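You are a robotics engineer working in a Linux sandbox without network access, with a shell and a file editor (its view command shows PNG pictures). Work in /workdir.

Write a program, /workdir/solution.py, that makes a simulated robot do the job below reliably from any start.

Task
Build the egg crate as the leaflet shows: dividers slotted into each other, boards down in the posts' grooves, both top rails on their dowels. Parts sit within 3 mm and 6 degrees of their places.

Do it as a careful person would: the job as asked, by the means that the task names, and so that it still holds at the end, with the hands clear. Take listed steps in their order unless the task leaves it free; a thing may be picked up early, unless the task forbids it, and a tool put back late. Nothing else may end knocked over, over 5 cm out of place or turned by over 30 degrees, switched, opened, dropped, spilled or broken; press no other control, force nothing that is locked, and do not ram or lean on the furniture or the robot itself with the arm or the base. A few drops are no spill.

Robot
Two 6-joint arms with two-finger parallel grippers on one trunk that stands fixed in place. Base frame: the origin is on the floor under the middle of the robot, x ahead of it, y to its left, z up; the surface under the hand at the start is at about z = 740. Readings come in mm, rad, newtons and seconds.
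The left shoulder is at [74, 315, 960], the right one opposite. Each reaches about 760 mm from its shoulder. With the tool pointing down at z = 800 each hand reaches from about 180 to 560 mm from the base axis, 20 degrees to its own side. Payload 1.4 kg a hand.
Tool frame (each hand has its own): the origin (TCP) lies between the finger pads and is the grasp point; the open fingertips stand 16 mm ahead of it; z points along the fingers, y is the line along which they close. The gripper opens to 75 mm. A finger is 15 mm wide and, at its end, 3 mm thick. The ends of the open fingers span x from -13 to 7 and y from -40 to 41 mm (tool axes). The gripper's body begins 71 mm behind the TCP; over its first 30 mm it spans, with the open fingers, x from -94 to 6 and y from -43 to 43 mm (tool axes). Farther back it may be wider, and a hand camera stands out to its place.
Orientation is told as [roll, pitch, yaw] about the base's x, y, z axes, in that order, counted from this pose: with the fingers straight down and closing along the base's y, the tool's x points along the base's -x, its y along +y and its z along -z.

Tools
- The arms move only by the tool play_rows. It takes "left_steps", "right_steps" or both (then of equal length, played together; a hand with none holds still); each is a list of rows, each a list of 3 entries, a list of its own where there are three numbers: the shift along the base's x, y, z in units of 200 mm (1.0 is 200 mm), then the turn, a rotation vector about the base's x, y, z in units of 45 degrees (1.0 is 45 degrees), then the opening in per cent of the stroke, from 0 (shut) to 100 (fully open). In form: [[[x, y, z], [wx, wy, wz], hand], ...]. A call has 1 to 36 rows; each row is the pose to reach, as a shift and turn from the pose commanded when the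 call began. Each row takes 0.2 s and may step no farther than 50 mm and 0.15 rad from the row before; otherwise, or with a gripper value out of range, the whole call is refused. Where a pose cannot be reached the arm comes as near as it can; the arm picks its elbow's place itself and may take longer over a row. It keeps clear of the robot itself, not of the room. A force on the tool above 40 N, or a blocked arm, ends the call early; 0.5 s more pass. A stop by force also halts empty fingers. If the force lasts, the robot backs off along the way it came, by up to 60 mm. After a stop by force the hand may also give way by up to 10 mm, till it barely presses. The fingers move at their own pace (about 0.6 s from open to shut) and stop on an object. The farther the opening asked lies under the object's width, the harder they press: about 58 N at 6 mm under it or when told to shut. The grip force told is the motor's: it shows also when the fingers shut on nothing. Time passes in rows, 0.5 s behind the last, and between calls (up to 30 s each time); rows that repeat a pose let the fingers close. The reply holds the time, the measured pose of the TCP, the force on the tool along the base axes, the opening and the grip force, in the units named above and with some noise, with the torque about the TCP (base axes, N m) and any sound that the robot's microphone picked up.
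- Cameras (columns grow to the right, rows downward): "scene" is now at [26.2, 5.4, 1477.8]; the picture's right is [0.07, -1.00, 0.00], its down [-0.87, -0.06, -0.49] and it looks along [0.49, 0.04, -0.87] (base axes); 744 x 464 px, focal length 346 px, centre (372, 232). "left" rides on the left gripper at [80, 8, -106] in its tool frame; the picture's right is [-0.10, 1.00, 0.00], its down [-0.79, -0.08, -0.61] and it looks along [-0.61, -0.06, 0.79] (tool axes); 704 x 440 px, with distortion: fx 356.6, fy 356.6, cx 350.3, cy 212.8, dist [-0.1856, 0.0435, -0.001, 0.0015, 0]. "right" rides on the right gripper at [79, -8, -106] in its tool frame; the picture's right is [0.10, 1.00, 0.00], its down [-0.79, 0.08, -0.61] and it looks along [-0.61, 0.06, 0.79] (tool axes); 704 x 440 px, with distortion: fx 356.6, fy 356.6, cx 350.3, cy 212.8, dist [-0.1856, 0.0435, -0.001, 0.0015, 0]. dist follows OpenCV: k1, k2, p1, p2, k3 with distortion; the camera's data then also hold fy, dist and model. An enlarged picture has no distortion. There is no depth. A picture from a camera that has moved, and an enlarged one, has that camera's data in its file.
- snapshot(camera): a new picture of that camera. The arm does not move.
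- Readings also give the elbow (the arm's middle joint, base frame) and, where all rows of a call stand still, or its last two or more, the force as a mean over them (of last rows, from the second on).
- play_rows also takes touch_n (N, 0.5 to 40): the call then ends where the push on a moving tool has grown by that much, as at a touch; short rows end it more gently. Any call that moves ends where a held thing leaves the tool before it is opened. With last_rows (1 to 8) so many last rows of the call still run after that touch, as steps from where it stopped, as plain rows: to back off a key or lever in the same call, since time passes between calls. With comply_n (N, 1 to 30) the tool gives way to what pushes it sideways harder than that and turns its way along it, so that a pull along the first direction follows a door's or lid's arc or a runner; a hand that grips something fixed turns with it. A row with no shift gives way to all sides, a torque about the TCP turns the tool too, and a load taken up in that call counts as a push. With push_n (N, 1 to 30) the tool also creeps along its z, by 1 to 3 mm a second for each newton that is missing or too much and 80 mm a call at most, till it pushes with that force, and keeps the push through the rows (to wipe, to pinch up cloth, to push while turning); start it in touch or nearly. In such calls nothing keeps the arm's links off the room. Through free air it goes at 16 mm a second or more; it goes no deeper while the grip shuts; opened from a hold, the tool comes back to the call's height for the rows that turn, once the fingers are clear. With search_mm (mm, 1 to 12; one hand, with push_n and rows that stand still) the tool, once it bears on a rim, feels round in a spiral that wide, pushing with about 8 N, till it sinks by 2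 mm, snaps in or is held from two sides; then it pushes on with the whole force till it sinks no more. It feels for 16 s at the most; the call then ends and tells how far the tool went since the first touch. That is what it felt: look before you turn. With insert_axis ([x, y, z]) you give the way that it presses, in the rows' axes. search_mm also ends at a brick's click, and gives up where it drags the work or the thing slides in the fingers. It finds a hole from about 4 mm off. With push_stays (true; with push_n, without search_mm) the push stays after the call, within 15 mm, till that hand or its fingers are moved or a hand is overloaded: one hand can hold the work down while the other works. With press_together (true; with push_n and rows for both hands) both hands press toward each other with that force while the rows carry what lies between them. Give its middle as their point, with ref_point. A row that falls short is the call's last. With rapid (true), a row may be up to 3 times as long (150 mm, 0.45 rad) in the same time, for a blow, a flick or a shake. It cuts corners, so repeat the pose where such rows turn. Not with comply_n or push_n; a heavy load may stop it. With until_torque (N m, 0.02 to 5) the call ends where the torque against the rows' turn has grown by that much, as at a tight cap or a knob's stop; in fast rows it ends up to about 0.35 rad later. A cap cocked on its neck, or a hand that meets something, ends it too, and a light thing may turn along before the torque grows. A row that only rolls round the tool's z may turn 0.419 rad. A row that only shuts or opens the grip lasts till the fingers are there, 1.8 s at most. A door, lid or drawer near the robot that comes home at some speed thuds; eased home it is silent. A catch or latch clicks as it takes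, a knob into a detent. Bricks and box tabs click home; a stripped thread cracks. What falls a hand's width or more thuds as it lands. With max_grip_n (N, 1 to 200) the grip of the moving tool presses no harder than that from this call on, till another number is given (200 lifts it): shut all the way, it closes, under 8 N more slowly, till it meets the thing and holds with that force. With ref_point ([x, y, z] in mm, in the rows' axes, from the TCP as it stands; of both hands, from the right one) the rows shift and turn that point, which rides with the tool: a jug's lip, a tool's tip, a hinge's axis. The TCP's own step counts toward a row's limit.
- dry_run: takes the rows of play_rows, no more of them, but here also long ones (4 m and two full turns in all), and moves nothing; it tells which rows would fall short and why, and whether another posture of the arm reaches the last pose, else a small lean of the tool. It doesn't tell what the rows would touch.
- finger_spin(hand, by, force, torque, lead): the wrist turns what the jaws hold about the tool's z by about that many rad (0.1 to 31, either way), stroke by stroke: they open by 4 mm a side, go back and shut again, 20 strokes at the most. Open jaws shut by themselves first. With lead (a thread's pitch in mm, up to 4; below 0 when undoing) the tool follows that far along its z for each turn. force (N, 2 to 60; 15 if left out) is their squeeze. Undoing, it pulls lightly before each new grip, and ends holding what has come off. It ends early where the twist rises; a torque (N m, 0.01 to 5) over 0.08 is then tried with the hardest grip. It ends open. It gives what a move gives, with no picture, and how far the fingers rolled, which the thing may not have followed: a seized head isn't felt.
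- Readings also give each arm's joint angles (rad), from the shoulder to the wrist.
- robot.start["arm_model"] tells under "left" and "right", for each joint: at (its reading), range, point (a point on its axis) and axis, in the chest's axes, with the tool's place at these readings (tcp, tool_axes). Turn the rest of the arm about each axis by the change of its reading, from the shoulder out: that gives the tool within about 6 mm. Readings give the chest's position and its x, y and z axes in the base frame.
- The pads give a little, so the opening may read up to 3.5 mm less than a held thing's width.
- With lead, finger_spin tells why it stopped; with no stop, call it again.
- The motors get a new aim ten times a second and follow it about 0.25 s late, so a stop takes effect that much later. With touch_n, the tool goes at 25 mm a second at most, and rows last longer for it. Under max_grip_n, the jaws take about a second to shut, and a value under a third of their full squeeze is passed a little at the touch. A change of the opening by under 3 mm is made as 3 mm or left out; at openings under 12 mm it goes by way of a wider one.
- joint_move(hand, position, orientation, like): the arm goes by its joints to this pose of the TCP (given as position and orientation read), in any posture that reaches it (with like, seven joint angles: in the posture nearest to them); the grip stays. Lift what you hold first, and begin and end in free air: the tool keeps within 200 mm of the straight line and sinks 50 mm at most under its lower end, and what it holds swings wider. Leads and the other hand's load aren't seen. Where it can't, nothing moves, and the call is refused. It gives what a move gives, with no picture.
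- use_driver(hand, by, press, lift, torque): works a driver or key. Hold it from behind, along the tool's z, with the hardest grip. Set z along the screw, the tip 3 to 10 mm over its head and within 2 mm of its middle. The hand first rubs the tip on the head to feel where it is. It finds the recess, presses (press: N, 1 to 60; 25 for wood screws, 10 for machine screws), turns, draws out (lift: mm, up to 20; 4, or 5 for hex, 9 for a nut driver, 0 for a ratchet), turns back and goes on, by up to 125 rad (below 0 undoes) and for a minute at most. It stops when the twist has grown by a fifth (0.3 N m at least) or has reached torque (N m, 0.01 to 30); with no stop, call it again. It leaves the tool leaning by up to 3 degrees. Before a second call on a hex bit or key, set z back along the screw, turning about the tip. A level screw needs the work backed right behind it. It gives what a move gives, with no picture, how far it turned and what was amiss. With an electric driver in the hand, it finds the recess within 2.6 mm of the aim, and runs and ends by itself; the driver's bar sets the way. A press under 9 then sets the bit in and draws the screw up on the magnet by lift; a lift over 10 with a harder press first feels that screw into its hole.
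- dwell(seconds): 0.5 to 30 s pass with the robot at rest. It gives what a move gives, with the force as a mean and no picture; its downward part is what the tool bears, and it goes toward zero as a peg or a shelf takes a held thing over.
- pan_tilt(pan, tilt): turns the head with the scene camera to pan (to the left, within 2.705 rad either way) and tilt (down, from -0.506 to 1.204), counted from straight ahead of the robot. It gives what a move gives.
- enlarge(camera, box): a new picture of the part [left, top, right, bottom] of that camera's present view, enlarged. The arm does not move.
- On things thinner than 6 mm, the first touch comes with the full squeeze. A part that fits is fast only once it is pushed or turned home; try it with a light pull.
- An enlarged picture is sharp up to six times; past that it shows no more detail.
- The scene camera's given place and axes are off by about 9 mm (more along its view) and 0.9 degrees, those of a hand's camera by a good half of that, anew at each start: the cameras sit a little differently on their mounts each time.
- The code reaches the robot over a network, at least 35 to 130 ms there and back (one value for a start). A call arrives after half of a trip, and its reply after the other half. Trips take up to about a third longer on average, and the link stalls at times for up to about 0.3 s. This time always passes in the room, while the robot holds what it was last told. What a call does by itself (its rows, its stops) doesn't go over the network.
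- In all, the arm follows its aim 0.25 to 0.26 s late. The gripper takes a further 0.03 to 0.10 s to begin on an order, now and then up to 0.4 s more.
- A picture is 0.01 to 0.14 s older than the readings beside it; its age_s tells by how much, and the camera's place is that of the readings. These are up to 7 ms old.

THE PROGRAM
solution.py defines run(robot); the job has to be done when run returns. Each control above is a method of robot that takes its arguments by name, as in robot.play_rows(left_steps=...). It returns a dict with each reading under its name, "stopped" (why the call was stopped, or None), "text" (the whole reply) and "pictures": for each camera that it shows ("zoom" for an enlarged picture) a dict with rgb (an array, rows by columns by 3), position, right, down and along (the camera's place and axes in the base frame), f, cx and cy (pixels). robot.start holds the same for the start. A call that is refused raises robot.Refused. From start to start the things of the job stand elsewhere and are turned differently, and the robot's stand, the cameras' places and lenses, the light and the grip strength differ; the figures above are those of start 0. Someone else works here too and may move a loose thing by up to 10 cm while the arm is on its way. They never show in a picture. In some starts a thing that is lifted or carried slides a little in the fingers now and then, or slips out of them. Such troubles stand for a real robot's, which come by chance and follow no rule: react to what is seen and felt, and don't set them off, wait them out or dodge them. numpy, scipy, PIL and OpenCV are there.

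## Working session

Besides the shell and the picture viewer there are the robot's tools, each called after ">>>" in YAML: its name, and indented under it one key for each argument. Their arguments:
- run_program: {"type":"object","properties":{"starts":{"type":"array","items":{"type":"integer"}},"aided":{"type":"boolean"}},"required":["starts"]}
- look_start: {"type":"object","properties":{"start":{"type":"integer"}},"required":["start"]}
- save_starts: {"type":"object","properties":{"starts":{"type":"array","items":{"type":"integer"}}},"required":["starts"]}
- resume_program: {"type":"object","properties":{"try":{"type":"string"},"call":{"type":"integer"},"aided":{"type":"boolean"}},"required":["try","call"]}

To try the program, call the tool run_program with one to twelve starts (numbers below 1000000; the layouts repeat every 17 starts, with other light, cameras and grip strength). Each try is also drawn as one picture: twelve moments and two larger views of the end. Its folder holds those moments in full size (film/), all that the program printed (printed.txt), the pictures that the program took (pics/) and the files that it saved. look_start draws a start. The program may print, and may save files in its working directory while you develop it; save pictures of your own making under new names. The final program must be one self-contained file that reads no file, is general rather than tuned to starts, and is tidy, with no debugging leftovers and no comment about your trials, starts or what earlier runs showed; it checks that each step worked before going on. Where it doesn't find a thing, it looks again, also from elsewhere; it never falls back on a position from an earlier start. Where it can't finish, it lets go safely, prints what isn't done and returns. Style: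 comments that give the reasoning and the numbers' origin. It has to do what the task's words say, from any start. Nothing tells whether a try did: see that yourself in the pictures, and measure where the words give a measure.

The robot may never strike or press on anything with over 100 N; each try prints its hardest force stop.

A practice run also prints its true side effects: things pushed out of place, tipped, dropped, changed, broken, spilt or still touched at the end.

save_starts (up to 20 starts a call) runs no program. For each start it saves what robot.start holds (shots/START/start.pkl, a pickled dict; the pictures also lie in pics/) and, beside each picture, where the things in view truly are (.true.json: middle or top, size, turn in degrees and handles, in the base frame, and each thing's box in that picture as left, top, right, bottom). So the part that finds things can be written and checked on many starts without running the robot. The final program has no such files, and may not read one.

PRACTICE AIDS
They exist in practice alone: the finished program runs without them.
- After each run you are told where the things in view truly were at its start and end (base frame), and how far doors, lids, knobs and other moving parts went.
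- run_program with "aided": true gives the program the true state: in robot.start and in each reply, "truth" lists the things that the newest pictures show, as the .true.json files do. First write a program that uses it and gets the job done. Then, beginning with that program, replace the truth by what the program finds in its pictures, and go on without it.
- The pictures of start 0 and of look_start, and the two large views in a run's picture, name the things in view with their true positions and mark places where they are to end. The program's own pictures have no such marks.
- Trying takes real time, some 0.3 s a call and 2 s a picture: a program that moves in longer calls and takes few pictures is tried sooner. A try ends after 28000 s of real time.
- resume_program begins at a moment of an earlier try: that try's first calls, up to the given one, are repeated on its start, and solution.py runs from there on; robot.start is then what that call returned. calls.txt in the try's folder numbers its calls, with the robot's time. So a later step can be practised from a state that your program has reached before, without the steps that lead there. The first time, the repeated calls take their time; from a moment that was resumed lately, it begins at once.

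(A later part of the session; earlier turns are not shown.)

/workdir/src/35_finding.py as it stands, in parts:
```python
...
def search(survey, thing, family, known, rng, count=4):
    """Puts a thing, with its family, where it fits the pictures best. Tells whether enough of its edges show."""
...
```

View /workdir/runs/025_start34/film.png

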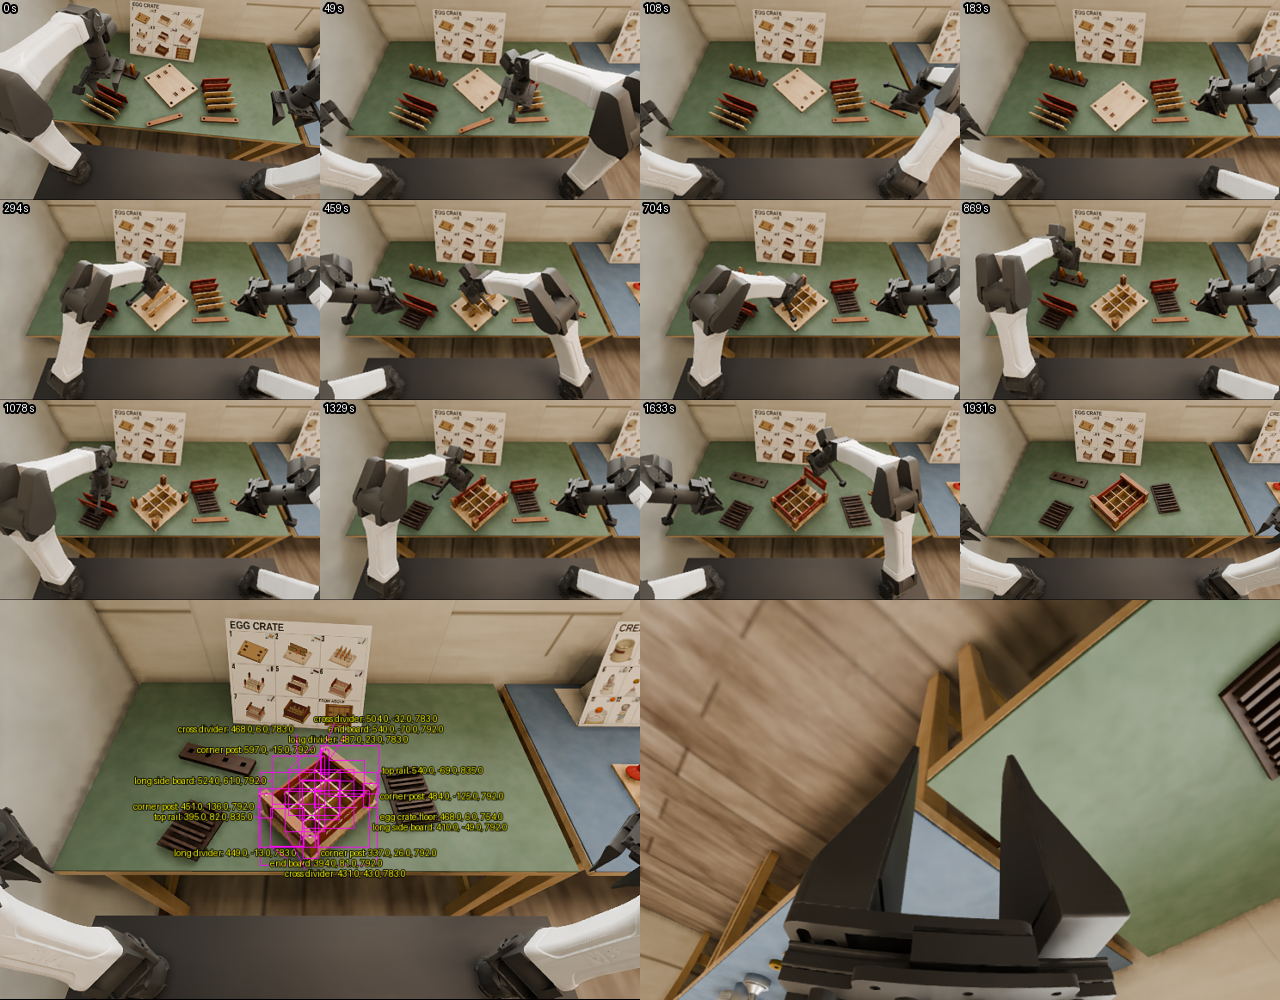

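```bash
cd /workdir && cp -r src dev/bak/src_025 && python3 dev/th.py 025; grep -h "END real" runs/025*/log.txt | awk '{printf "%s ",$5}'; echo; grep -E "RAISED|STOPPED|TEXT|seek moved|turned|hand_over|set_aside| NO " runs/025*/log.txt | cut -c6-170 | head -50; grep -h "seat " runs/025*/log.txt | python3 -c "
import sys,re,numpy as np
R={}
for l in sys.stdin:
    m=re.search(r'seat (\w+).*OK \[(.*)\]',l)
    if m: R.setdefault(m[1],[]).append([float(x) for x in m[2].split()])
for k,v in R.items():
    v=np.array(v); print(k,len(v),'max mm %.1f p90 %.1f'%(np.linalg.norm(v[:,:3],axis=1).max(),np.percentile(np.linalg.norm(v[:,:3],axis=1),90)),'max deg',np.abs(v[:,3:]).max(0))
"
```

```text
long 28 calls median 32 p90 41 retreats 0 fails 0
cross 36 calls median 48 p90 58 retreats 0 fails 0
post 51 calls median 30 p90 44 retreats 0 fails 0
side 24 calls median 71 p90 109 retreats 0 fails 0
end 24 calls median 81 p90 135 retreats 0 fails 0
top 24 calls median 33 p90 39 retreats 0 fails 0
elbow -40 -30 5 calls 65 retreats 0
elbow -30 -15 35 calls 42 retreats 0
elbow -15 10 121 calls 42 retreats 0
elbow 10 90 26 calls 32 retreats 0
2360 2463 2576 2307 2880 1965 2254 2104 2408 2429 2396 2205 
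025_start14/log.txt: 267  314.5         seek moved long divider [-0.3 0.4 -0.0 5.1 -0.0 -0.0]
025_start14/log.txt: 271  317.0         seek moved long divider [0.9 -0.3 0.1 -5.0 0.0 0.0]
025_start14/log.txt: 271  317.0         seek moved long divider [0.3 -0.3 0.2 -4.8 -0.1 -0.1]
025_start14/log.txt: 275  320.0         seek moved long divider [-0.6 0.8 0.1 5.8 -0.0 -0.1]
025_start14/log.txt: 275  320.0         seek moved long divider [0.1 -0.1 0.2 4.9 -0.0 -0.0]
025_start14/log.txt: 398  450.0         seek moved long stand [0.8 0.9 -0.0 0.0 -0.0 0.4]
025_start14/log.txt: 597  661.0         seek moved post [0.0 0.0 -0.0 -0.0 -0.0 -0.0]
025_start14/log.txt: 709  775.6        seek moved hand [0.3 -0.3 -1.4 0.2 0.0 -0.0]
025_start14/log.txt: 846  907.8         seek moved long divider [-0.0 -0.0 0.1 -0.2 -0.0 -0.1]
025_start14/log.txt: 864  927.0       seek moved cross divider [-0.1 0.9 0.0 1.1 -0.0 0.1]
025_start14/log.txt: 906  989.2         seek moved hand [-0.0 0.6 0.4 -0.0 -0.1 0.0]
025_start14/log.txt: 964 1066.0         seek moved end board [-0.1 -0.1 0.4 -0.1 0.2 0.0]
025_start14/log.txt: 974 1075.7         seek moved end board [-0.1 0.0 0.1 -0.0 0.1 -0.0]
025_start14/log.txt:1162 1268.9         seek moved post [0.1 0.2 0.1 0.2 -0.1 -0.0]
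025_start14/log.txt:1312 1434.2         seek moved hand [-0.1 0.4 1.6 -0.5 -0.1 0.1]
025_start19/log.txt: 217  276.9       seek moved long divider [-0.2 1.1 -0.1 8.0 -0.7 0.4]
025_start19/log.txt: 242  311.5        seek moved cross divider [-0.2 0.2 -1.5 -0.2 1.0 0.2]
025_start19/log.txt: 289  365.3         seek moved hand [2.6 0.6 -2.4 0.0 -0.4 -0.0]
025_start19/log.txt: 294  370.3         seek moved long divider [0.3 0.2 -0.3 -5.3 -0.0 -0.1]
025_start19/log.txt: 294  370.3         seek moved cross divider [3.6 0.0 -0.2 -0.1 -0.2 -0.2]
025_start19/log.txt: 299  374.9         seek moved hand [-2.1 -0.4 2.6 -0.1 0.1 0.0]
025_start19/log.txt: 299  374.9         seek moved long divider [1.4 0.7 0.3 5.6 0.0 -0.0]
025_start19/log.txt: 299  374.9         seek moved long divider [1.4 -0.7 0.4 3.1 0.1 0.1]
025_start19/log.txt: 299  374.9         seek moved cross divider [-2.9 -0.0 0.5 0.0 -0.2 0.3]
025_start19/log.txt: 304  379.3         seek moved long divider [0.1 0.2 0.0 5.1 0.0 0.0]
025_start19/log.txt: 310  385.0         seek moved long divider [1.0 0.8 0.1 5.3 0.0 0.1]
025_start19/log.txt: 310  385.0         seek moved long divider [-0.2 -0.0 0.2 5.2 0.0 0.0]
025_start19/log.txt: 316  393.2         seek moved long divider [0.4 -0.7 -0.6 -3.3 -0.1 -0.3]
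025_start19/log.txt: 316  393.2         seek moved long divider [0.9 0.2 -0.4 -5.1 -0.2 -0.3]
025_start19/log.txt: 324  402.8         seek moved long divider [-0.9 -0.7 -0.2 -5.1 0.0 -0.3]
025_start19/log.txt: 820  950.7         seek moved side board [0.0 -0.2 0.1 -0.2 -0.0 -0.0]
025_start19/log.txt: 877 1018.1         seek moved long divider [0.2 0.8 0.0 -3.8 -0.0 -0.1]
025_start19/log.txt: 881 1020.8         seek moved long divider [-0.0 -1.0 -0.2 3.3 -0.1 -0.3]
025_start19/log.txt:1075 1231.1   hand_over end board
025_start19/log.txt:1282 1469.5       seek moved post [-0.0 0.5 0.3 0.3 -0.2 -0.3]
025_start24/log.txt: 259  331.6         seek moved hand [-3.4 -0.0 1.2 0.1 0.3 0.1]
025_start24/log.txt: 259  331.6         seek moved cross divider [-3.6 0.0 -0.1 -0.0 0.1 0.0]
025_start24/log.txt: 266  339.8         seek moved long divider [0.1 1.9 0.2 2.4 -0.0 0.0]
025_start24/log.txt: 278  350.6       seek moved long divider [0.0 1.8 0.3 2.6 -0.2 -0.2]
025_start24/log.txt: 308  397.6         seek moved long divider [0.9 -0.1 0.1 4.6 -0.0 -0.0]
025_start24/log.txt: 308  397.6         seek moved long divider [0.8 -0.2 0.0 4.4 -0.0 -0.1]
025_start24/log.txt: 340  427.0         seek moved long divider [0.9 -0.2 0.1 4.7 -0.0 0.1]
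025_start24/log.txt: 750  863.6         seek moved side board [3.5 0.2 0.3 0.2 -2.5 0.1]
025_start24/log.txt: 774  889.6         seek moved top rail [17.0 18.3 0.2 -0.0 -0.0 -4.7]
025_start24/log.txt: 789  909.5         seek moved top rail [-15.2 -19.7 -0.5 0.1 0.0 4.7]
025_start24/log.txt:1230 1371.8         seek moved post [-0.1 0.4 -0.1 0.1 -0.2 -2.0]
025_start24/log.txt:1241 1381.5       seek moved short stand [-0.2 -0.0 0.0 0.0 0.0 0.0]
025_start24/log.txt:1252 1395.1   seat long divider NO [3.3 0.1 0.3 0.0 0.1 0.2]
025_start24/log.txt:1257 1405.3         seek moved long divider [-2.5 0.1 1.5 -0.1 0.2 -0.0]
025_start24/log.txt:1269 1416.4        seek moved post [-0.2 0.6 0.3 0.9 -0.5 -2.3]
long 54 max mm 2.5 p90 1.9 max deg [12.4  0.3  0.3]
cross 81 max mm 2.0 p90 1.7 max deg [0.8 0.5 1.1]
post 108 max mm 2.2 p90 0.7 max deg [0.7 0.5 1.9]
side 54 max mm 2.3 p90 1.7 max deg [1.  0.3 0.4]
end 54 max mm 2.4 p90 1.4 max deg [0.9 0.9 0.7]
top 54 max mm 1.2 p90 1.0 max deg [1.5 0.2 0.3]
```

```bash
cd /workdir && grep -E "RAISED|STOPPED|TEXT|turned|hand_over|set_aside| NO |inspect" runs/025*/log.txt | cut -c6-170 | sed 's/log.txt//; s/  */ /g'; for s in 14 19 24 27 34 35 36 37 38 39 40 45; do echo "== $s"; grep " seat " runs/025_start$s/log.txt | tail -15 | python3 -c "
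import sys,re,numpy as np
o=[]
for l in sys.stdin:
    m=re.search(r'seat (\w+).* (OK|NO) \[(.*)\]',l); v=np.array(m[3].split(),float)
    if np.linalg.norm(v[:3])>1.3 or np.abs(v[3:]).max()>2: o.append(m[1]+str(v.tolist()))
print(*o)"; done
```

```text
025_start14/:1340 1467.1 inspect
025_start19/:1075 1231.1 hand_over end board
025_start19/:1349 1548.0 inspect
025_start24/:1245 1385.3 inspect
025_start24/:1252 1395.1 seat long divider NO [3.3 0.1 0.3 0.0 0.1 0.2]
025_start24/:1282 1425.9 inspect
025_start24/:1289 1433.7 seat long divider NO [3.1 0.4 0.3 0.4 0.1 0.3]
025_start24/:1289 1433.7 seat long divider NO [2.0 -1.7 0.3 -1.9 0.0 0.2]
025_start24/:1361 1507.0 inspect
025_start24/:1368 1515.1 seat long divider NO [2.5 0.5 0.4 0.4 0.1 0.1]
025_start24/:1418 1563.9 inspect
025_start27/:1396 1470.3 inspect
025_start34/: 604 718.7 turned post [0.0 0.0 0.0 0.0 0.0 -90.0]
025_start34/: 604 718.7 seat post NO not entered
025_start34/: 664 787.2 turned post [0.0 0.0 0.0 0.0 0.0 90.0]
025_start34/: 664 787.2 seat post NO not entered
025_start34/: 842 984.9 seat post NO not entered
025_start34/:1642 1903.7 inspect
025_start35/:1143 1205.3 inspect
025_start36/:1317 1427.5 inspect
025_start37/:1175 1330.9 inspect
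025_start38/:1443 1476.0 inspect
025_start39/:1404 1590.0 inspect
025_start40/:1318 1553.8 inspect
025_start45/:1313 1398.0 inspect
== 14

== 19
long[2.0, 0.8, 0.3, 0.4, -0.0, -0.0] long[2.1, 0.8, 0.3, 0.3, -0.0, -0.1]
== 24
long[2.2, -0.0, 0.4, 0.1, 0.1, -0.0] long[1.0, -1.7, 0.4, -1.8, 0.1, 0.1] cross[-0.0, -1.9, 0.2, 0.1, 0.3, 0.3] cross[-0.6, -1.9, 0.2, 0.0, -0.2, 0.7] cross[-0.2, -1.5, 0.3, 0.2, 0.0, 0.5] side[-0.0, 1.6, 0.2, 0.8, 0.0, 0.3] end[-0.5, 1.1, 0.6, 0.7, 0.6, 0.2] end[-0.0, -1.2, 0.7, 0.0, -0.0, -0.1]
== 27
post[0.4, -0.5, 2.0, 0.1, 0.2, -0.7]
== 34

== 35

== 36

== 37

== 38

== 39
post[0.5, 0.2, 2.1, -0.0, 0.2, -0.4] end[-0.0, -0.5, 1.8, 0.1, -0.1, 0.2]
== 40
end[0.0, -0.7, 1.4, -0.0, 0.1, 0.1]
== 45
```

```bash
cd /workdir && cat src/20_parts.py
```

```text
# ----------------------------------------------------------------------------
# The kit. All sizes were measured in enlarged pictures; the order and the places are the leaflet's.
# Boards, dividers and rails have their origin in the middle of the lower edge, x along, z up.
# ----------------------------------------------------------------------------
TABLE = 740.0
FLOOR_TOP = TABLE + 18
POST_X, POST_Y, POST_HEIGHT, TENON, DOWEL = 105.0, 79.0, 70.0, 14.0, 13.0
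CLIP_X, CLIP_Y, CLIP_HEIGHT = 78.0, 26.0, 10.0
SLOT_X, SLOT_DEPTH, DIVIDER_HEIGHT, BOARD_HEIGHT = 52.0, 26.0, 50.0, 68.0
SLOT_END = DIVIDER_HEIGHT - SLOT_DEPTH
SIGNS = [(1, 1), (-1, 1), (-1, -1), (1, -1)]


def floor_shape():
    """Origin in the middle of the top face; four sockets and four pairs of chamfered clips."""
    shape = Shape().block((-125, -99, -18), (125, 99, 0), rims=(1,))
    cheek = np.array([(2.4, 0), (7, 0), (7, CLIP_HEIGHT), (3.9, CLIP_HEIGHT), (2.4, 7)])
    for a, b in SIGNS:
        shape.prism(square(a * POST_X, b * POST_Y, 7.4), 2, -15, 0, hole=True, rims=(1,), sides=False)
        x, y = a * CLIP_X, b * CLIP_Y
        for c in (-1, 1):
            shape.prism(cheek * (c, 1) + (y, 0), 0, x - 12, x + 12)
            shape.solid((x - 12, y + c * 2.4, 0), (x + 12, y + c * 7, 7))
            shape.solid((x - 12, y + c * 3.9, 0), (x + 12, y + c * 7, CLIP_HEIGHT))
    return shape


def divider_shape(half, slots, open_up):
    """The slots are 4.8 wide, with mouths chamfered by 1.5 over 3.5."""
    def level(below_mouth):
        return DIVIDER_HEIGHT - below_mouth if open_up else below_mouth

    notch = [(-3.9, 0), (-2.4, 3.5), (-2.4, SLOT_DEPTH), (2.4, SLOT_DEPTH), (2.4, 3.5), (3.9, 0)]
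    outline = [(half, DIVIDER_HEIGHT), (-half, DIVIDER_HEIGHT), (-half, 0)]
    outline += [(x + dx, depth) for x in slots for dx, depth in notch] + [(half, 0)]
    shape = Shape().prism([(x, level(depth)) for x, depth in outline], 1, -2, 2)
    shape.solid((-half, -2, level(DIVIDER_HEIGHT)), (half, 2, level(SLOT_DEPTH)))
    teeth = [-half] + [x + dx for x in slots for dx in (-2.4, 2.4)] + [half]
    for a, b in zip(teeth[::2], teeth[1::2]):
        shape.solid((a, -2, 0), (b, 2, DIVIDER_HEIGHT))
    return shape


def post_shape():
    """Origin in the middle of the shoulder; the grooves, 6 deep, are in the +x and +y faces."""
    def section(g):
        return [(-12, -12), (12, -12), (12, -g), (6, -g), (6, g), (12, g),
                (12, 12), (g, 12), (g, 6), (-g, 6), (-g, 12), (-12, 12)]

    top = POST_HEIGHT
    shape = Shape().prism(section(3.4), 2, 0, top - 3, rims=(0,))
    shape.prism(section(4.6), 2, 0, top, rims=(1,), sides=False)
    for lo, hi in [((-12, -12), (6, 6)), ((-12, -12), (12, -3.4)), ((-12, -12), (-3.4, 12)), ((3.4, 3.4), (12, 12))]:
        shape.solid((*lo, 0), (*hi, top))
    shape.prism(circle(0, 0, 4.5, 24), 2, top, top + DOWEL - 1.4, smooth=True, rims=())
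    shape.prism(circle(0, 0, 3.1), 2, top, top + DOWEL, rims=(1,), sides=False)
    shape.solid((-3.6, -3.6, top), (3.6, 3.6, top + DOWEL - 1))
    shape.prism(square(0, 0, 7), 2, 3 - TENON, 0, rims=())
    return shape.solid((-7, -7, -TENON), (7, 7, 0))


def rail_shape():
    shape = Shape().block((-94, -12, 0), (94, 12, 14))
    for y in (-POST_Y, POST_Y):
        shape.prism(circle(y, 0, 4.9), 2, 0, 14, hole=True, sides=False)
    return shape


SQUARE_TURNS = Rotation.create_group("O").as_matrix().round()  # the 24 ways in which a box can lie


class Kind:
    """A kind of part: its shape, its colour, its main box and its places on the floor."""

    def __init__(self, name, shape, colour, length, thickness, height, places):
        self.name, self.shape, self.colour, self.places = name, shape, colour, places
        self.size, self.stock = np.array([length, thickness, height], float), []
        self.middle = pose(EZ * height / 2)

    def alike(self):
        """The poses in which the main box fills the same room."""
        return [self.middle @ pose(R=R) @ inv(self.middle) for R in SQUARE_TURNS
                if np.allclose(np.abs(R) @ self.size, self.size)]


def board_shape(length):
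    return Shape().block((-length / 2, -3, 0), (length / 2, 3, BOARD_HEIGHT))


QUARTER = np.pi / 2
FLOOR = Kind("floor", floor_shape(), "pale", 250, 198, 0, [])
LONG = Kind("long divider", divider_shape(100, (-SLOT_X, 0, SLOT_X), True), "wood", 200, 4, DIVIDER_HEIGHT,
            [flat(0, y, 0) for y in (-CLIP_Y, CLIP_Y)])
CROSS = Kind("cross divider", divider_shape(74, (-CLIP_Y, CLIP_Y), False), "wood", 148, 4, DIVIDER_HEIGHT,
             [flat(x, 0, 0, QUARTER) for x in (0, -SLOT_X, SLOT_X)])
# Each post turns its grooves towards its two neighbours.
POST = Kind("post", post_shape(), "brown", 24, 24, POST_HEIGHT,
            [flat(a * POST_X, b * POST_Y, 0, (i + 2) * QUARTER) for i, (a, b) in enumerate(SIGNS)])
SIDE = Kind("side board", board_shape(197), "red", 197, 6, BOARD_HEIGHT, [flat(0, y, 0) for y in (-POST_Y, POST_Y)])
END = Kind("end board", board_shape(145), "red", 145, 6, BOARD_HEIGHT,
           [flat(x, 0, 0, QUARTER) for x in (-POST_X, POST_X)])
RAIL = Kind("top rail", rail_shape(), "orange", 188, 24, 14,
            [flat(x, 0, POST_HEIGHT, QUARTER) for x in (-POST_X, POST_X)])
LEAFLET = [LONG, CROSS, POST, SIDE, END, RAIL]


class Thing(Frame):
    """A part or a rack. A part rides on its rack, on the hand that holds it or on the floor."""

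    def __init__(self, kind, local, parent=None):
        super().__init__(local, kind.shape, parent, kind.name)
        self.kind, self.place = kind, None
        self.restless = False  # whether it may jump by more than a fit can follow
        self.fallen = False
        self.doubt = self.wander = sliding(1.5, 0.5)  # now, and what comes on top by the next look

    def lying(self):
        """The pose on a level at height 0 in which it lies on the side that now faces down most."""
        R = SQUARE_TURNS[(SQUARE_TURNS[:, 2] @ self.world[2, :3]).argmax()]
        middle = R @ self.kind.middle[:3, 3]
        return pose((-middle[0], -middle[1], -(self.shape.boxes @ R[2]).min()), R)

    def over_table(self):
        """The heights of its main box's corners, the lowest first."""
        box = box_points(-self.kind.size / 2, self.kind.size / 2, 1e3)
        return np.sort(apply(self.world @ self.kind.middle, box)[:, 2]) - TABLE

    def rest_on_table(self):
        lie = self.lying()
        level = self.world @ inv(lie)
        self.parent, self.local, self.restless = None, flat(*level[:2, 3], TABLE, yaw_of(level)) @ lie, False
        self.doubt, self.wander = sliding(4, 3, lie), sliding(1.5, 0.5, lie)


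class Rack:
    """A kind of rack: its shape and what stands in it, as (kind, pose in the rack)."""

    def __init__(self, name, shape, stock):
        self.name, self.shape, self.stock, self.colour = name, shape, stock, None


def stand(name, kinds):
    """A plate of 8 with a pair of ribs every 38, which leaves a board 0.7 of play a side."""
    half = 19 * len(kinds)
    shape, stock = Shape().block((-60, -half, 0), (60, half, 8), rims=(1,)), []
    for i, kind in enumerate(kinds):
        y, gap = 38 * i + 19 - half, kind.size[1] / 2 + 0.7
        for side in (-1, 1):
            near, far = sorted((y + side * gap, y + side * (gap + 8)))
            shape.block((-50, near, 8), (50, far, 22), rims=(1,))
        stock.append((kind, flat(0, y, 8)))
    return Rack(name, shape, stock)


RACKS = [stand("short stand", [LONG, LONG, SIDE, SIDE]),
         stand("long stand", [CROSS, CROSS, CROSS, END, END]),
         Rack("post block", Shape().block((-115, -28, 0), (115, 28, 16), rims=(1,)),
              [(POST, flat(58 * i - 87, 0, 16, -QUARTER * (1 + i % 2))) for i in range(4)])]
```

```bash
cd /workdir && grep -nE "turns|turned|seat post|insert post|pick post" runs/025_start34/log.txt | cut -c1-200 | sed 's/  */ /g'; sed -n '/def evidence/,/def obstacles/p' src/50_bench.py
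```

```text
3: 11 10.6 turns kit [165.6 89.7 53.9 129.8]
4: 11 10.6 turns kit [136.3 59.0 -14.3 62.9]
5: 11 10.6 turns kit [153.4 116.1 44.7 82.0]
6: 11 10.6 turns kit [187.5 92.2 42.7 138.1]
261: 471 581.2 pick post
272: 488 600.9 insert post [105.0 79.0]
288: 519 630.2 turns release [78.4 45.6 64.7 97.6] [8.2 7.0 2.6 3.8] [16.5 26.4 14.3 4.4]
290: 523 634.0 turns release [89.6 36.4 45.6 98.8] [41.7 41.1 16.5 17.1] [37.5 43.4 15.3 9.4]
291: 523 634.0 seat post OK [0.1 0.5 0.0 -0.0 0.1 -0.1]
293: 523 634.0 pick post
304: 541 657.0 insert post [-105.0 79.0]
325: 600 714.9 turns release [68.6 40.7 56.5 84.4] [-0.0 -0.0 -0.0 -0.0] [9.1 6.7 3.9 6.3]
327: 604 718.7 turns release [89.0 32.6 70.7 127.1] [-0.0 -0.0 -0.0 -0.0] [23.0 20.9 11.7 13.8]
328: 604 718.7 turned post [0.0 0.0 0.0 0.0 0.0 -90.0]
329: 604 718.7 seat post NO not entered
331: 604 718.7 pick post
342: 623 742.3 insert post [-105.0 -79.0]
357: 660 783.8 turns release [102.1 89.2 74.2 87.0] [-0.0 -0.0 -0.0 -0.0] [13.2 28.9 -10.4 -26.1]
360: 664 787.2 turns release [70.5 70.5 56.6 56.6] [7.4 12.4 12.4 7.4] [20.2 44.1 -1.6 -25.5]
361: 664 787.2 turned post [0.0 0.0 0.0 0.0 0.0 90.0]
362: 664 787.2 seat post NO not entered
364: 664 787.2 pick post
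375: 681 812.0 insert post [-105.0 -79.0]
392: 726 857.7 turns release [95.6 25.8 -13.6 56.1] [17.0 6.4 4.8 15.3] [41.2 25.9 4.5 19.8]
394: 730 861.0 turns release [82.8 31.2 -3.3 48.3] [27.7 12.2 5.2 20.8] [66.1 37.5 -5.3 23.3]
395: 730 861.0 seat post OK [-0.1 -0.1 0.3 -0.4 -0.1 0.3]
397: 730 861.0 pick post
408: 749 884.1 insert post [105.0 -79.0]
421: 784 921.8 turns release [58.3 48.5 31.9 41.7] [10.8 7.5 7.0 10.3] [27.8 -15.7 -5.9 37.6]
423: 788 925.6 turns release [96.9 64.5 30.0 62.4] [15.4 13.6 12.5 14.4] [61.6 -27.0 -20.7 67.9]
424: 788 925.6 seat post OK [-0.1 0.3 0.3 0.0 0.0 0.6]
426: 788 925.6 pick post
437: 807 949.3 insert post [-105.0 79.0]
452: 838 981.1 turns release [136.7 90.5 68.7 114.8] [10.5 4.3 4.0 10.1] [6.0 2.7 -6.7 -3.4]
454: 842 984.9 turns release [147.0 101.4 59.0 104.7] [29.8 -1.6 -10.1 21.3] [13.9 -3.4 -17.2 0.0]
455: 842 984.9 seat post NO not entered
457: 842 984.9 pick post
468: 861 1011.8 insert post [-105.0 79.0]
490: 911 1061.9 turns release [51.6 14.4 -0.9 36.3] [-0.0 -0.0 -0.0 -0.0] [1.2 3.3 1.3 -0.9]
492: 915 1065.2 turns release [37.7 13.1 0.3 24.9] [-0.0 -0.0 -0.0 -0.0] [33.3 27.0 12.8 19.1]
493: 915 1065.2 seat post OK [0.3 -0.2 -0.3 0.1 -0.1 0.4]
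821:1651 1914.8 seat post OK [-0.5 -0.5 1.0 -0.1 0.2 0.1]
822:1651 1914.8 seat post OK [0.9 -0.2 0.3 0.4 -0.1 0.2]
823:1651 1914.8 seat post OK [0.5 0.5 0.5 -0.3 -0.2 0.4]
824:1651 1914.8 seat post OK [-0.1 0.7 0.0 0.2 0.2 1.4]
    def evidence(self, frame, views, local, part):
        """How many more of a part's edge points show than chance would give, were a frame at this pose."""
        start, frame.local = frame.local, local
        marks = [m for m in (Marks(view, [part], self.things, pitch=3) for view in views) if len(m.uv)]
        for m in marks:
            m.search(3)
        count, share = support(marks)
        frame.local = start
        return count * (share - 0.55)

    def turn_to_fit(self, part, views, upright=False):
        """Colour doesn't tell which way grooves and slots face; the edges do. What has neither is taken as upright."""
        start, ways = part.local, part.kind.alike()
        if upright or part.kind in (SIDE, END, RAIL):
            top = max((part.world @ turn)[2, 2] for turn in ways)
            ways = [turn for turn in ways if (part.world @ turn)[2, 2] > top - 1e-6]
        # From one side a post shows only one groove, and chance then favours a wrong turn by up to 12 points.
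        trust = 3 if part.fallen else 22
        part.local = start @ max(ways, key=lambda turn: self.evidence(part, views, start @ turn, part)
                                 + trust * np.allclose(turn, np.eye(4)))
        # Its covariances count in its own axes.
        carry = carrying(inv(part.local) @ start)
        part.doubt, part.wander = carry @ part.doubt @ carry.T, carry @ part.wander @ carry.T

    def find_fingers(self, arm, views):
        """The camera sits some millimetres off its given place on the hand; the fingers' outline tells where."""
        fingers = Frame(np.eye(4), fingers_shape(arm.width), arm.hand)
        loose, given = doubt((4, 4, 7), 0.1), arm.camera.local
        for view in views:
            view.cover(np.zeros_like(view.blind))
        hunt(views, [fingers], [], arm.camera, loose, self.rng)
        marks, _ = fit(views, [fingers], [], {arm.camera: loose}, (3, 1.5, 1), {arm.camera: given})
        for view in views:
            self.mask(view)
        return support(marks)[1]

    # -- looking round again
    def lose(self, part):
        part.attach(None)
        part.place, part.fallen = None, True
        self.things.remove(part)
        self.missing.append(part)

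    def confirm(self, thing):
        with suppress(Changed):
            self.look([self.close_up(thing)], thing)
            return True
        return False

    def take_stock(self, suspect):
        """Finds again what has been moved on the table. Parts that don't show, and a suspect one, go missing."""
        survey = Survey(self.view())
        for top in [t for t in self.things if t.parent is None]:
            family, before = self.family(top), top.local
            if not self.confirm(top):
                top.doubt = sliding(3, 1.5, before)
                if not (search(survey, top, family, self.strangers(top), self.rng) and self.confirm(top)):
                    top.local = before
                    if top.kind in LEAFLET:
                        self.lose(top)
                    continue
                suspect = None if suspect in family else suspect
            for part in (t for t in family if t.kind in LEAFLET):
                count, share = support(self.marks, part)
                if part is suspect or count > 30 and share < 0.3:
                    self.lose(part)

    def clues(self, view, kind):
        return Clues(view, kind, self.things, [self.trunk], self.open_table)

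    def adopt(self, part):
        """Takes a fallen part, as found, back among the things; it rides on what it lies on."""
        self.missing.remove(part)
        self.things.append(part)
        part.restless = False
        part.doubt, part.wander = doubt(2, 2, part.kind.middle), doubt(0.7, 0.7, part.kind.middle)
        if part.over_table()[3] < 3.5:
            part.rest_on_table()
        elif part.over_table()[0] > 4:
            middle = (part.world @ part.kind.middle)[:3, 3]
            for top in (t for t in self.things if t.kind not in LEAFLET):
                if (np.abs(apply(inv(top.world), middle)) < top.shape.boxes[0, 1])[:2].all():
                    part.attach(top)
```

```bash
cd /workdir && for d in runs/025*; do grep "turns kit" $d/log.txt | sed -E 's/.*\[(.*)\]/\1/' | tr '\n' '|'; echo; done; sed -n '1,/def evidence/p' src/50_bench.py
```

```text
118.6 76.5 35.6 77.7|108.0 60.5 16.4 63.8|138.9 93.3 51.5 97.2|180.7 115.3 49.2 114.6|
130.2 75.7 44.5 98.8|151.8 60.6 -10.4 80.9|192.2 118.8 47.1 120.4|130.3 32.2 -2.0 96.1|
92.7 57.3 28.9 64.3|72.7 17.7 -18.1 36.9|100.2 67.4 32.6 65.4|170.3 62.2 -5.4 102.7|
123.0 80.9 44.2 86.2|98.6 69.4 28.9 58.1|93.2 61.8 24.5 55.9|113.1 127.9 77.5 62.8|
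165.6 89.7 53.9 129.8|136.3 59.0 -14.3 62.9|153.4 116.1 44.7 82.0|187.5 92.2 42.7 138.1|
199.1 128.0 71.8 142.9|158.0 97.2 29.1 89.9|181.9 128.7 72.9 126.1|160.2 102.6 38.9 96.4|
137.2 82.8 46.4 100.8|128.8 36.6 -35.8 56.4|178.0 115.0 43.7 106.8|131.5 30.9 -4.3 96.3|
101.5 65.9 30.2 65.8|83.5 54.3 17.7 46.9|100.3 63.7 30.9 67.5|84.5 39.3 15.8 60.8|
97.4 50.5 45.1 91.9|95.5 63.0 31.4 63.9|84.7 65.0 23.6 43.2|108.4 75.1 57.1 90.4|
73.6 46.0 25.8 53.5|68.2 15.6 -14.8 37.9|83.7 47.9 22.9 58.7|120.1 35.5 -0.5 84.2|
80.1 46.9 27.5 60.7|91.2 37.7 -2.9 50.6|111.0 69.0 31.4 73.5|121.0 23.9 3.1 100.2|
147.1 119.5 60.2 87.8|112.2 59.6 31.2 83.9|166.2 106.8 64.8 124.1|220.4 142.7 56.0 133.7|
# ----------------------------------------------------------------------------
# What is where: the arms, the cameras and the things, kept up to date from pictures
# ----------------------------------------------------------------------------
class Changed(Halt):
    """The pictures don't show a thing where it was."""

    def __init__(self, thing=None):
        super().__init__(f"the {thing.name} is not where it was" if thing else "things have moved")
        self.thing = thing


def corners(thing, margin=0.0):
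    boxes = thing.shape.boxes
    return apply(thing.world, box_points(boxes[:, 0].min(0) - margin, boxes[:, 1].max(0) + margin, 1e3))


def outline_balls(thing, step=10):
    """Points on the edges of a thing's box, in its own axes, as balls of no size."""
    boxes = thing.shape.boxes
    return np.pad(box_points(boxes[:, 0].min(0), boxes[:, 1].max(0), step), ((0, 0), (0, 1)))


class Bench:
    def __init__(self, robot):
        self.robot, self.rng = robot, np.random.default_rng(0)
        self.left, self.right = self.arms = Arm(robot, "left"), Arm(robot, "right")
        self.left.partner, self.right.partner = self.right, self.left
        self.things, self.missing, self.marks = [], [], []
        self.floor = self.head = self.open_table = None
        self.wide = {arm.name: View(robot.start["pictures"][arm.name], arm.camera) for arm in self.arms}
        # The plate that carries the arms may overhang the table.
        self.trunk = Frame(np.eye(4), Shape().solid((-300, -520, 800), (175, 520, 865)))
        # A wall runs along the table's left end; an arm may hide that end in this first picture.
        picture = robot.start["pictures"]["scene"]
        self.wall = Frame(pose(EY * max(Survey(View(picture, Frame(given_pose(picture)))).left_end(), 590)),
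                          Shape().solid((-300, 0, 0), (1000, 300, 2000)))

    def family(self, thing):
        return [t for t in self.things if t.rides_on(thing)]

    def strangers(self, *frames):
        return [t for t in self.things if not any(t.rides_on(frame) for frame in frames)]

    def obstacles(self, *frames):
        return self.strangers(*frames) + [self.trunk, self.wall]

    # -- pictures
    def view(self, arm=None, points=None):
        """A picture from a hand or the head, enlarged on the points if there are any, the arms masked."""
        name, camera = (arm.name, arm.camera) if arm else ("scene", self.head)
        if points is None:
            picture = self.robot.snapshot(camera=name)["pictures"][name]
        else:
            size, uv = self.wide[name].size, self.wide[name].project(points)
            half = np.clip((np.ptp(uv, axis=0) / size).max(), 1 / 6, 0.98) * size / 2
            centre = np.clip((uv.min(0) + uv.max(0)) / 2, half + 1, size - half - 1)
            box = np.r_[centre - half, centre + half].round(1).tolist()
            picture = self.robot.enlarge(camera=name, box=box)["pictures"]["zoom"]
        view = View(picture, camera)
        self.mask(view)
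        return view

    def close_up(self, thing):
        return self.view(None, np.vstack([corners(t, 15) for t in self.family(thing)]))

    def mask(self, view):
        view.cover(np.zeros_like(view.blind))
        for arm in self.arms:
            frames, own = arm.links(arm.q), view.camera is arm.camera
            lumps = [apply(frames[6], finger_corners(arm.width, side, rows))
                     for side in (-1, 1) for rows in ([0, 1], [1, 2], [2, 3, 4, 5])]
            lumps += [apply(frames[link], points) for link, points in (COVERS[:1] if own else COVERS)]
            margin = 1.2 if own else 2 + np.sqrt(np.trace(arm.hand_doubt()[:3, :3]))
            for lump in lumps:
                local = apply(inv(view.camera.world), lump)
                local = local[local[:, 2] > 20]
                if len(local) > 2:
                    hull = cv2.convexHull(view.pixels(local).round().astype(np.int32))
                    cv2.fillConvexPoly(view.blind, hull, 1)
                    cv2.polylines(view.blind, [hull], True, 1, int(2 * margin * view.f[0] / local[:, 2].mean()) + 1)

    def look(self, views, *wanted):
        """Fits the hands and the things to the views. The wanted things have to show, each near where it was."""
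        shown = [t for t in self.things if any(view.faces(corners(t, 20)) for view in views)]
        screens = shown + [self.trunk]
        arms = [arm for arm in self.arms if arm.held or any(view.camera is arm.camera for view in views)]
        free = {arm.hand: arm.hand_doubt() for arm in arms}
        for thing in shown:
            if thing in wanted or thing.parent is self.floor and self.floor in wanted:
                free[thing] = thing.doubt + thing.wander
            elif thing.parent is None:
                free[thing] = thing.doubt + thing.wander / (1 if any(t.rides_on(thing) for t in wanted) else 25)
        before = {frame: frame.local for frame in free}
        means = {frame: local if getattr(frame, "place", None) is None else frame.place for frame, local in before.items()}
        widened = dict.fromkeys(free, 1)
        standing = [t for t in shown if not any(t.rides_on(arm.hand) for arm in arms)]
        for arm in arms:
            hunt([view for view in views if view.camera is arm.camera], standing, screens, arm.hand, free[arm.hand],
                 self.rng)
        self.marks, doubts = fit(views, shown, screens, free, (3, 1.5, 1), means)
        # What fits badly or is restless is sought farther afield, and stays there if it fits better.
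        # A big miss is never put down to a hand: it is far more likely that a thing has moved.
        for widen in (1, 12):
            found = False
            for frame in sorted((f for f in free if widen == 1 or f in shown), key=lambda f: f.parent is not None):
                count, share = support(self.marks, frame)
                if count > 15 and (share < (0.72 if widen == 1 else 0.6 if frame in wanted else 0.45)
                                   or widen == 1 and frame in shown and frame.restless):
                    loose = (free[frame] + (doubt(2, 0.5) if frame not in shown else frame.wander)) * widen
                    if self.seek(views, shown, screens, frame, loose):
                        found, widened[frame] = True, 4 * widen
                        means[frame] = frame.local
            if found:
                self.marks, doubts = fit(views, shown, screens, {f: C * widened[f] for f, C in free.items()},
                                         (2, 1), means)
        missing = [t for t in wanted if not self.shows(t)]
        if missing or any(len(m.uv) > 60 and support([m])[1] < 0.35 for m in self.marks if m.view is views[0]):
            for frame in free:
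                frame.local = before[frame]
            raise Changed(*missing[:1])
        for arm in arms:
            arm.learn(doubts[arm.hand])
        for thing in shown:
            if thing in free and thing.place is None:
                thing.doubt = doubts[thing]

    def seek(self, views, shown, screens, frame, loose):
        """Tries a frame all over its covariance; tells whether it has found a clearly better pose."""
        start = frame.local
        own = [view for view in views if view.camera.rides_on(frame)]
        bodies = [t for t in shown if t.rides_on(frame) != bool(own)]
        views = own or views
        old = merit(fit(views, bodies, screens, {frame: loose}, (1,))[0], frame)
        frame.local = start
        hunt(views, bodies, screens, frame, loose, self.rng, tries=800)
        marks, _ = fit(views, bodies, screens, {frame: loose}, (2, 1))
        if merit(marks, frame) > old + 3 + 0.03 * support(marks, frame)[0]:
            return True
        frame.local = start
        return False

    def shows(self, thing):
        count, share = support(self.marks, thing)
        return count >= 15 and share > 0.45

    # -- the first look round
    def find_kit(self):
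        """Finds the floor, the racks with their parts and the rails, and the head camera's true place."""
        for pan, tilt in ((0, 0.98), (0.12, 0.9), (-0.12, 1.06)):
            self.robot.pan_tilt(pan=pan, tilt=tilt)
            self.robot.dwell(seconds=0.5)
            picture = self.robot.snapshot(camera="scene")["pictures"]["scene"]
            self.head, self.things = Frame(given_pose(picture)), []
            wide = self.wide["scene"] = View(picture, self.head)
            self.mask(wide)
            survey, found = Survey(wide), []
            for kind in [FLOOR, *RACKS, RAIL, RAIL]:
                thing = Thing(kind, flat(0, 0, FLOOR_TOP if kind is FLOOR else TABLE))
                family = [thing] + [Thing(stocked, local, thing) for stocked, local in kind.stock]
                for part in family[1:]:
                    # A post has little play in its block; a board can slide and lean in its ribs.
                    part.doubt = doubt((0.5, 0.5, 0.1), (0.5, 0.5, 2)) if part.kind is POST else doubt(
                        (2, 0.4, 0.1), (2, 0.1, 0.3))
                    part.wander = part.doubt / 2
                found.append(search(survey, thing, family, self.things, self.rng))
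                self.things += family
            if all(found):
                break
        else:
            raise Halt("the kit could not be found")
        self.floor = self.things[0]
        tops = [t for t in self.things if t.parent is None]
        views = [self.close_up(top) for top in tops[:4]]
        # The known sizes and the level table give the camera's height and lean.
        free = {self.head: doubt(10, 1), **{t: sliding(30, 5) for t in tops}}
        fit([wide], self.things, self.things, free, (2, 1))
        fit([wide] + views, self.things, self.things, free, (4, 2, 1))
        # The block looks the same either way round, but its posts' grooves don't.
        block, *posts = self.family(tops[3])
        block.local = max((block.local, block.local @ flat(0, 0, 0, np.pi)),
                          key=lambda local: sum(self.evidence(block, views, local, post) for post in posts))
        for post in posts:
            self.turn_to_fit(post, views, upright=True)
        self.marks, _ = fit([wide] + views, self.things, self.things, free, (1.5, 1))
        survey = Survey(wide)
        self.open_table, self.wall.local = survey.open_table(self.things), pose(EY * max(survey.left_end(), 590))

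    def evidence(self, frame, views, local, part):
```

```bash
cd /workdir && grep -nE "seat |insert |inspect|pick " runs/025_start24/log.txt | cut -c1-200 | sed 's/  */ /g' | grep -v pick | sed -n '1,200p' | grep -vE "seat (post|top|side|end).*OK" | cut -d: -f2- | head -80
```

```text
 103 159.1 insert long divider [0.0 -26.0]
 141 193.6 seat long divider OK [0.4 0.3 0.4 -0.1 -0.0 -0.0]
 160 218.3 insert long divider [0.0 26.0]
 199 255.4 seat long divider OK [1.4 -0.0 0.2 -0.2 -0.0 0.1]
 220 286.1 insert cross divider [0.0 0.0]
 282 354.8 seat cross divider OK [-0.7 -0.9 0.6 -0.0 0.4 -0.2]
 301 383.8 insert cross divider [-52.0 0.0]
 360 443.1 seat cross divider OK [-0.4 -0.4 0.3 0.1 0.1 -0.1]
 379 471.4 insert cross divider [52.0 0.0]
 426 518.9 seat cross divider OK [-0.8 -0.5 0.1 -0.0 -0.1 0.2]
 447 547.5 insert post [-105.0 79.0]
 513 618.5 insert post [-105.0 -79.0]
 574 685.4 insert post [105.0 -79.0]
 625 739.2 insert post [105.0 79.0]
 679 793.7 insert side board [0.0 -79.0]
 783 899.7 insert side board [0.0 79.0]
 881 1003.6 insert end board [-105.0 0.0]
1044 1162.1 insert end board [105.0 0.0]
1138 1268.7 insert top rail [-105.0 0.0]
1198 1333.5 insert top rail [105.0 0.0]
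1245 1385.3 inspect
1252 1395.1 seat long divider NO [3.3 0.1 0.3 0.0 0.1 0.2]
1252 1395.1 seat long divider OK [1.7 -1.8 0.3 -2.0 0.0 0.2]
1252 1395.1 seat cross divider OK [0.4 -1.9 0.2 0.2 0.3 1.0]
1252 1395.1 seat cross divider OK [-0.0 -2.0 0.2 0.1 0.1 1.1]
1252 1395.1 seat cross divider OK [-0.0 -1.8 0.6 -0.0 0.2 0.9]
1269 1416.4 insert long divider [0.0 26.0]
1282 1425.9 seat long divider OK [1.7 -0.0 0.4 0.1 0.0 0.2]
1282 1425.9 inspect
1289 1433.7 seat long divider NO [3.1 0.4 0.3 0.4 0.1 0.3]
1289 1433.7 seat long divider NO [2.0 -1.7 0.3 -1.9 0.0 0.2]
1289 1433.7 seat cross divider OK [0.5 -1.8 0.4 0.1 0.5 0.8]
1289 1433.7 seat cross divider OK [0.0 -2.0 0.4 0.0 -0.0 1.1]
1289 1433.7 seat cross divider OK [-0.1 -1.8 0.6 0.0 0.4 0.8]
1305 1454.0 insert long divider [0.0 26.0]
1318 1463.8 seat long divider OK [1.5 -0.2 0.5 0.0 0.0 0.2]
1338 1490.6 insert long divider [0.0 -26.0]
1361 1507.0 seat long divider OK [1.7 -0.2 0.3 -0.1 0.0 -0.0]
1361 1507.0 inspect
1368 1515.1 seat long divider NO [2.5 0.5 0.4 0.4 0.1 0.1]
1368 1515.1 seat long divider OK [1.6 -1.7 0.3 -1.8 0.0 0.1]
1368 1515.1 seat cross divider OK [0.0 -1.6 0.4 0.1 0.2 0.7]
1368 1515.1 seat cross divider OK [-0.1 -1.7 0.4 0.0 0.0 0.7]
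1368 1515.1 seat cross divider OK [-0.1 -1.3 0.6 0.1 -0.1 0.7]
1386 1537.8 insert long divider [0.0 26.0]
1418 1563.9 seat long divider OK [1.4 -0.3 0.4 0.1 0.2 -0.0]
1418 1563.9 inspect
1425 1571.9 seat long divider OK [2.2 -0.0 0.4 0.1 0.1 -0.0]
1425 1571.9 seat long divider OK [1.0 -1.7 0.4 -1.8 0.1 0.1]
1425 1571.9 seat cross divider OK [-0.0 -1.9 0.2 0.1 0.3 0.3]
1425 1571.9 seat cross divider OK [-0.6 -1.9 0.2 0.0 -0.2 0.7]
1425 1571.9 seat cross divider OK [-0.2 -1.5 0.3 0.2 0.0 0.5]
```

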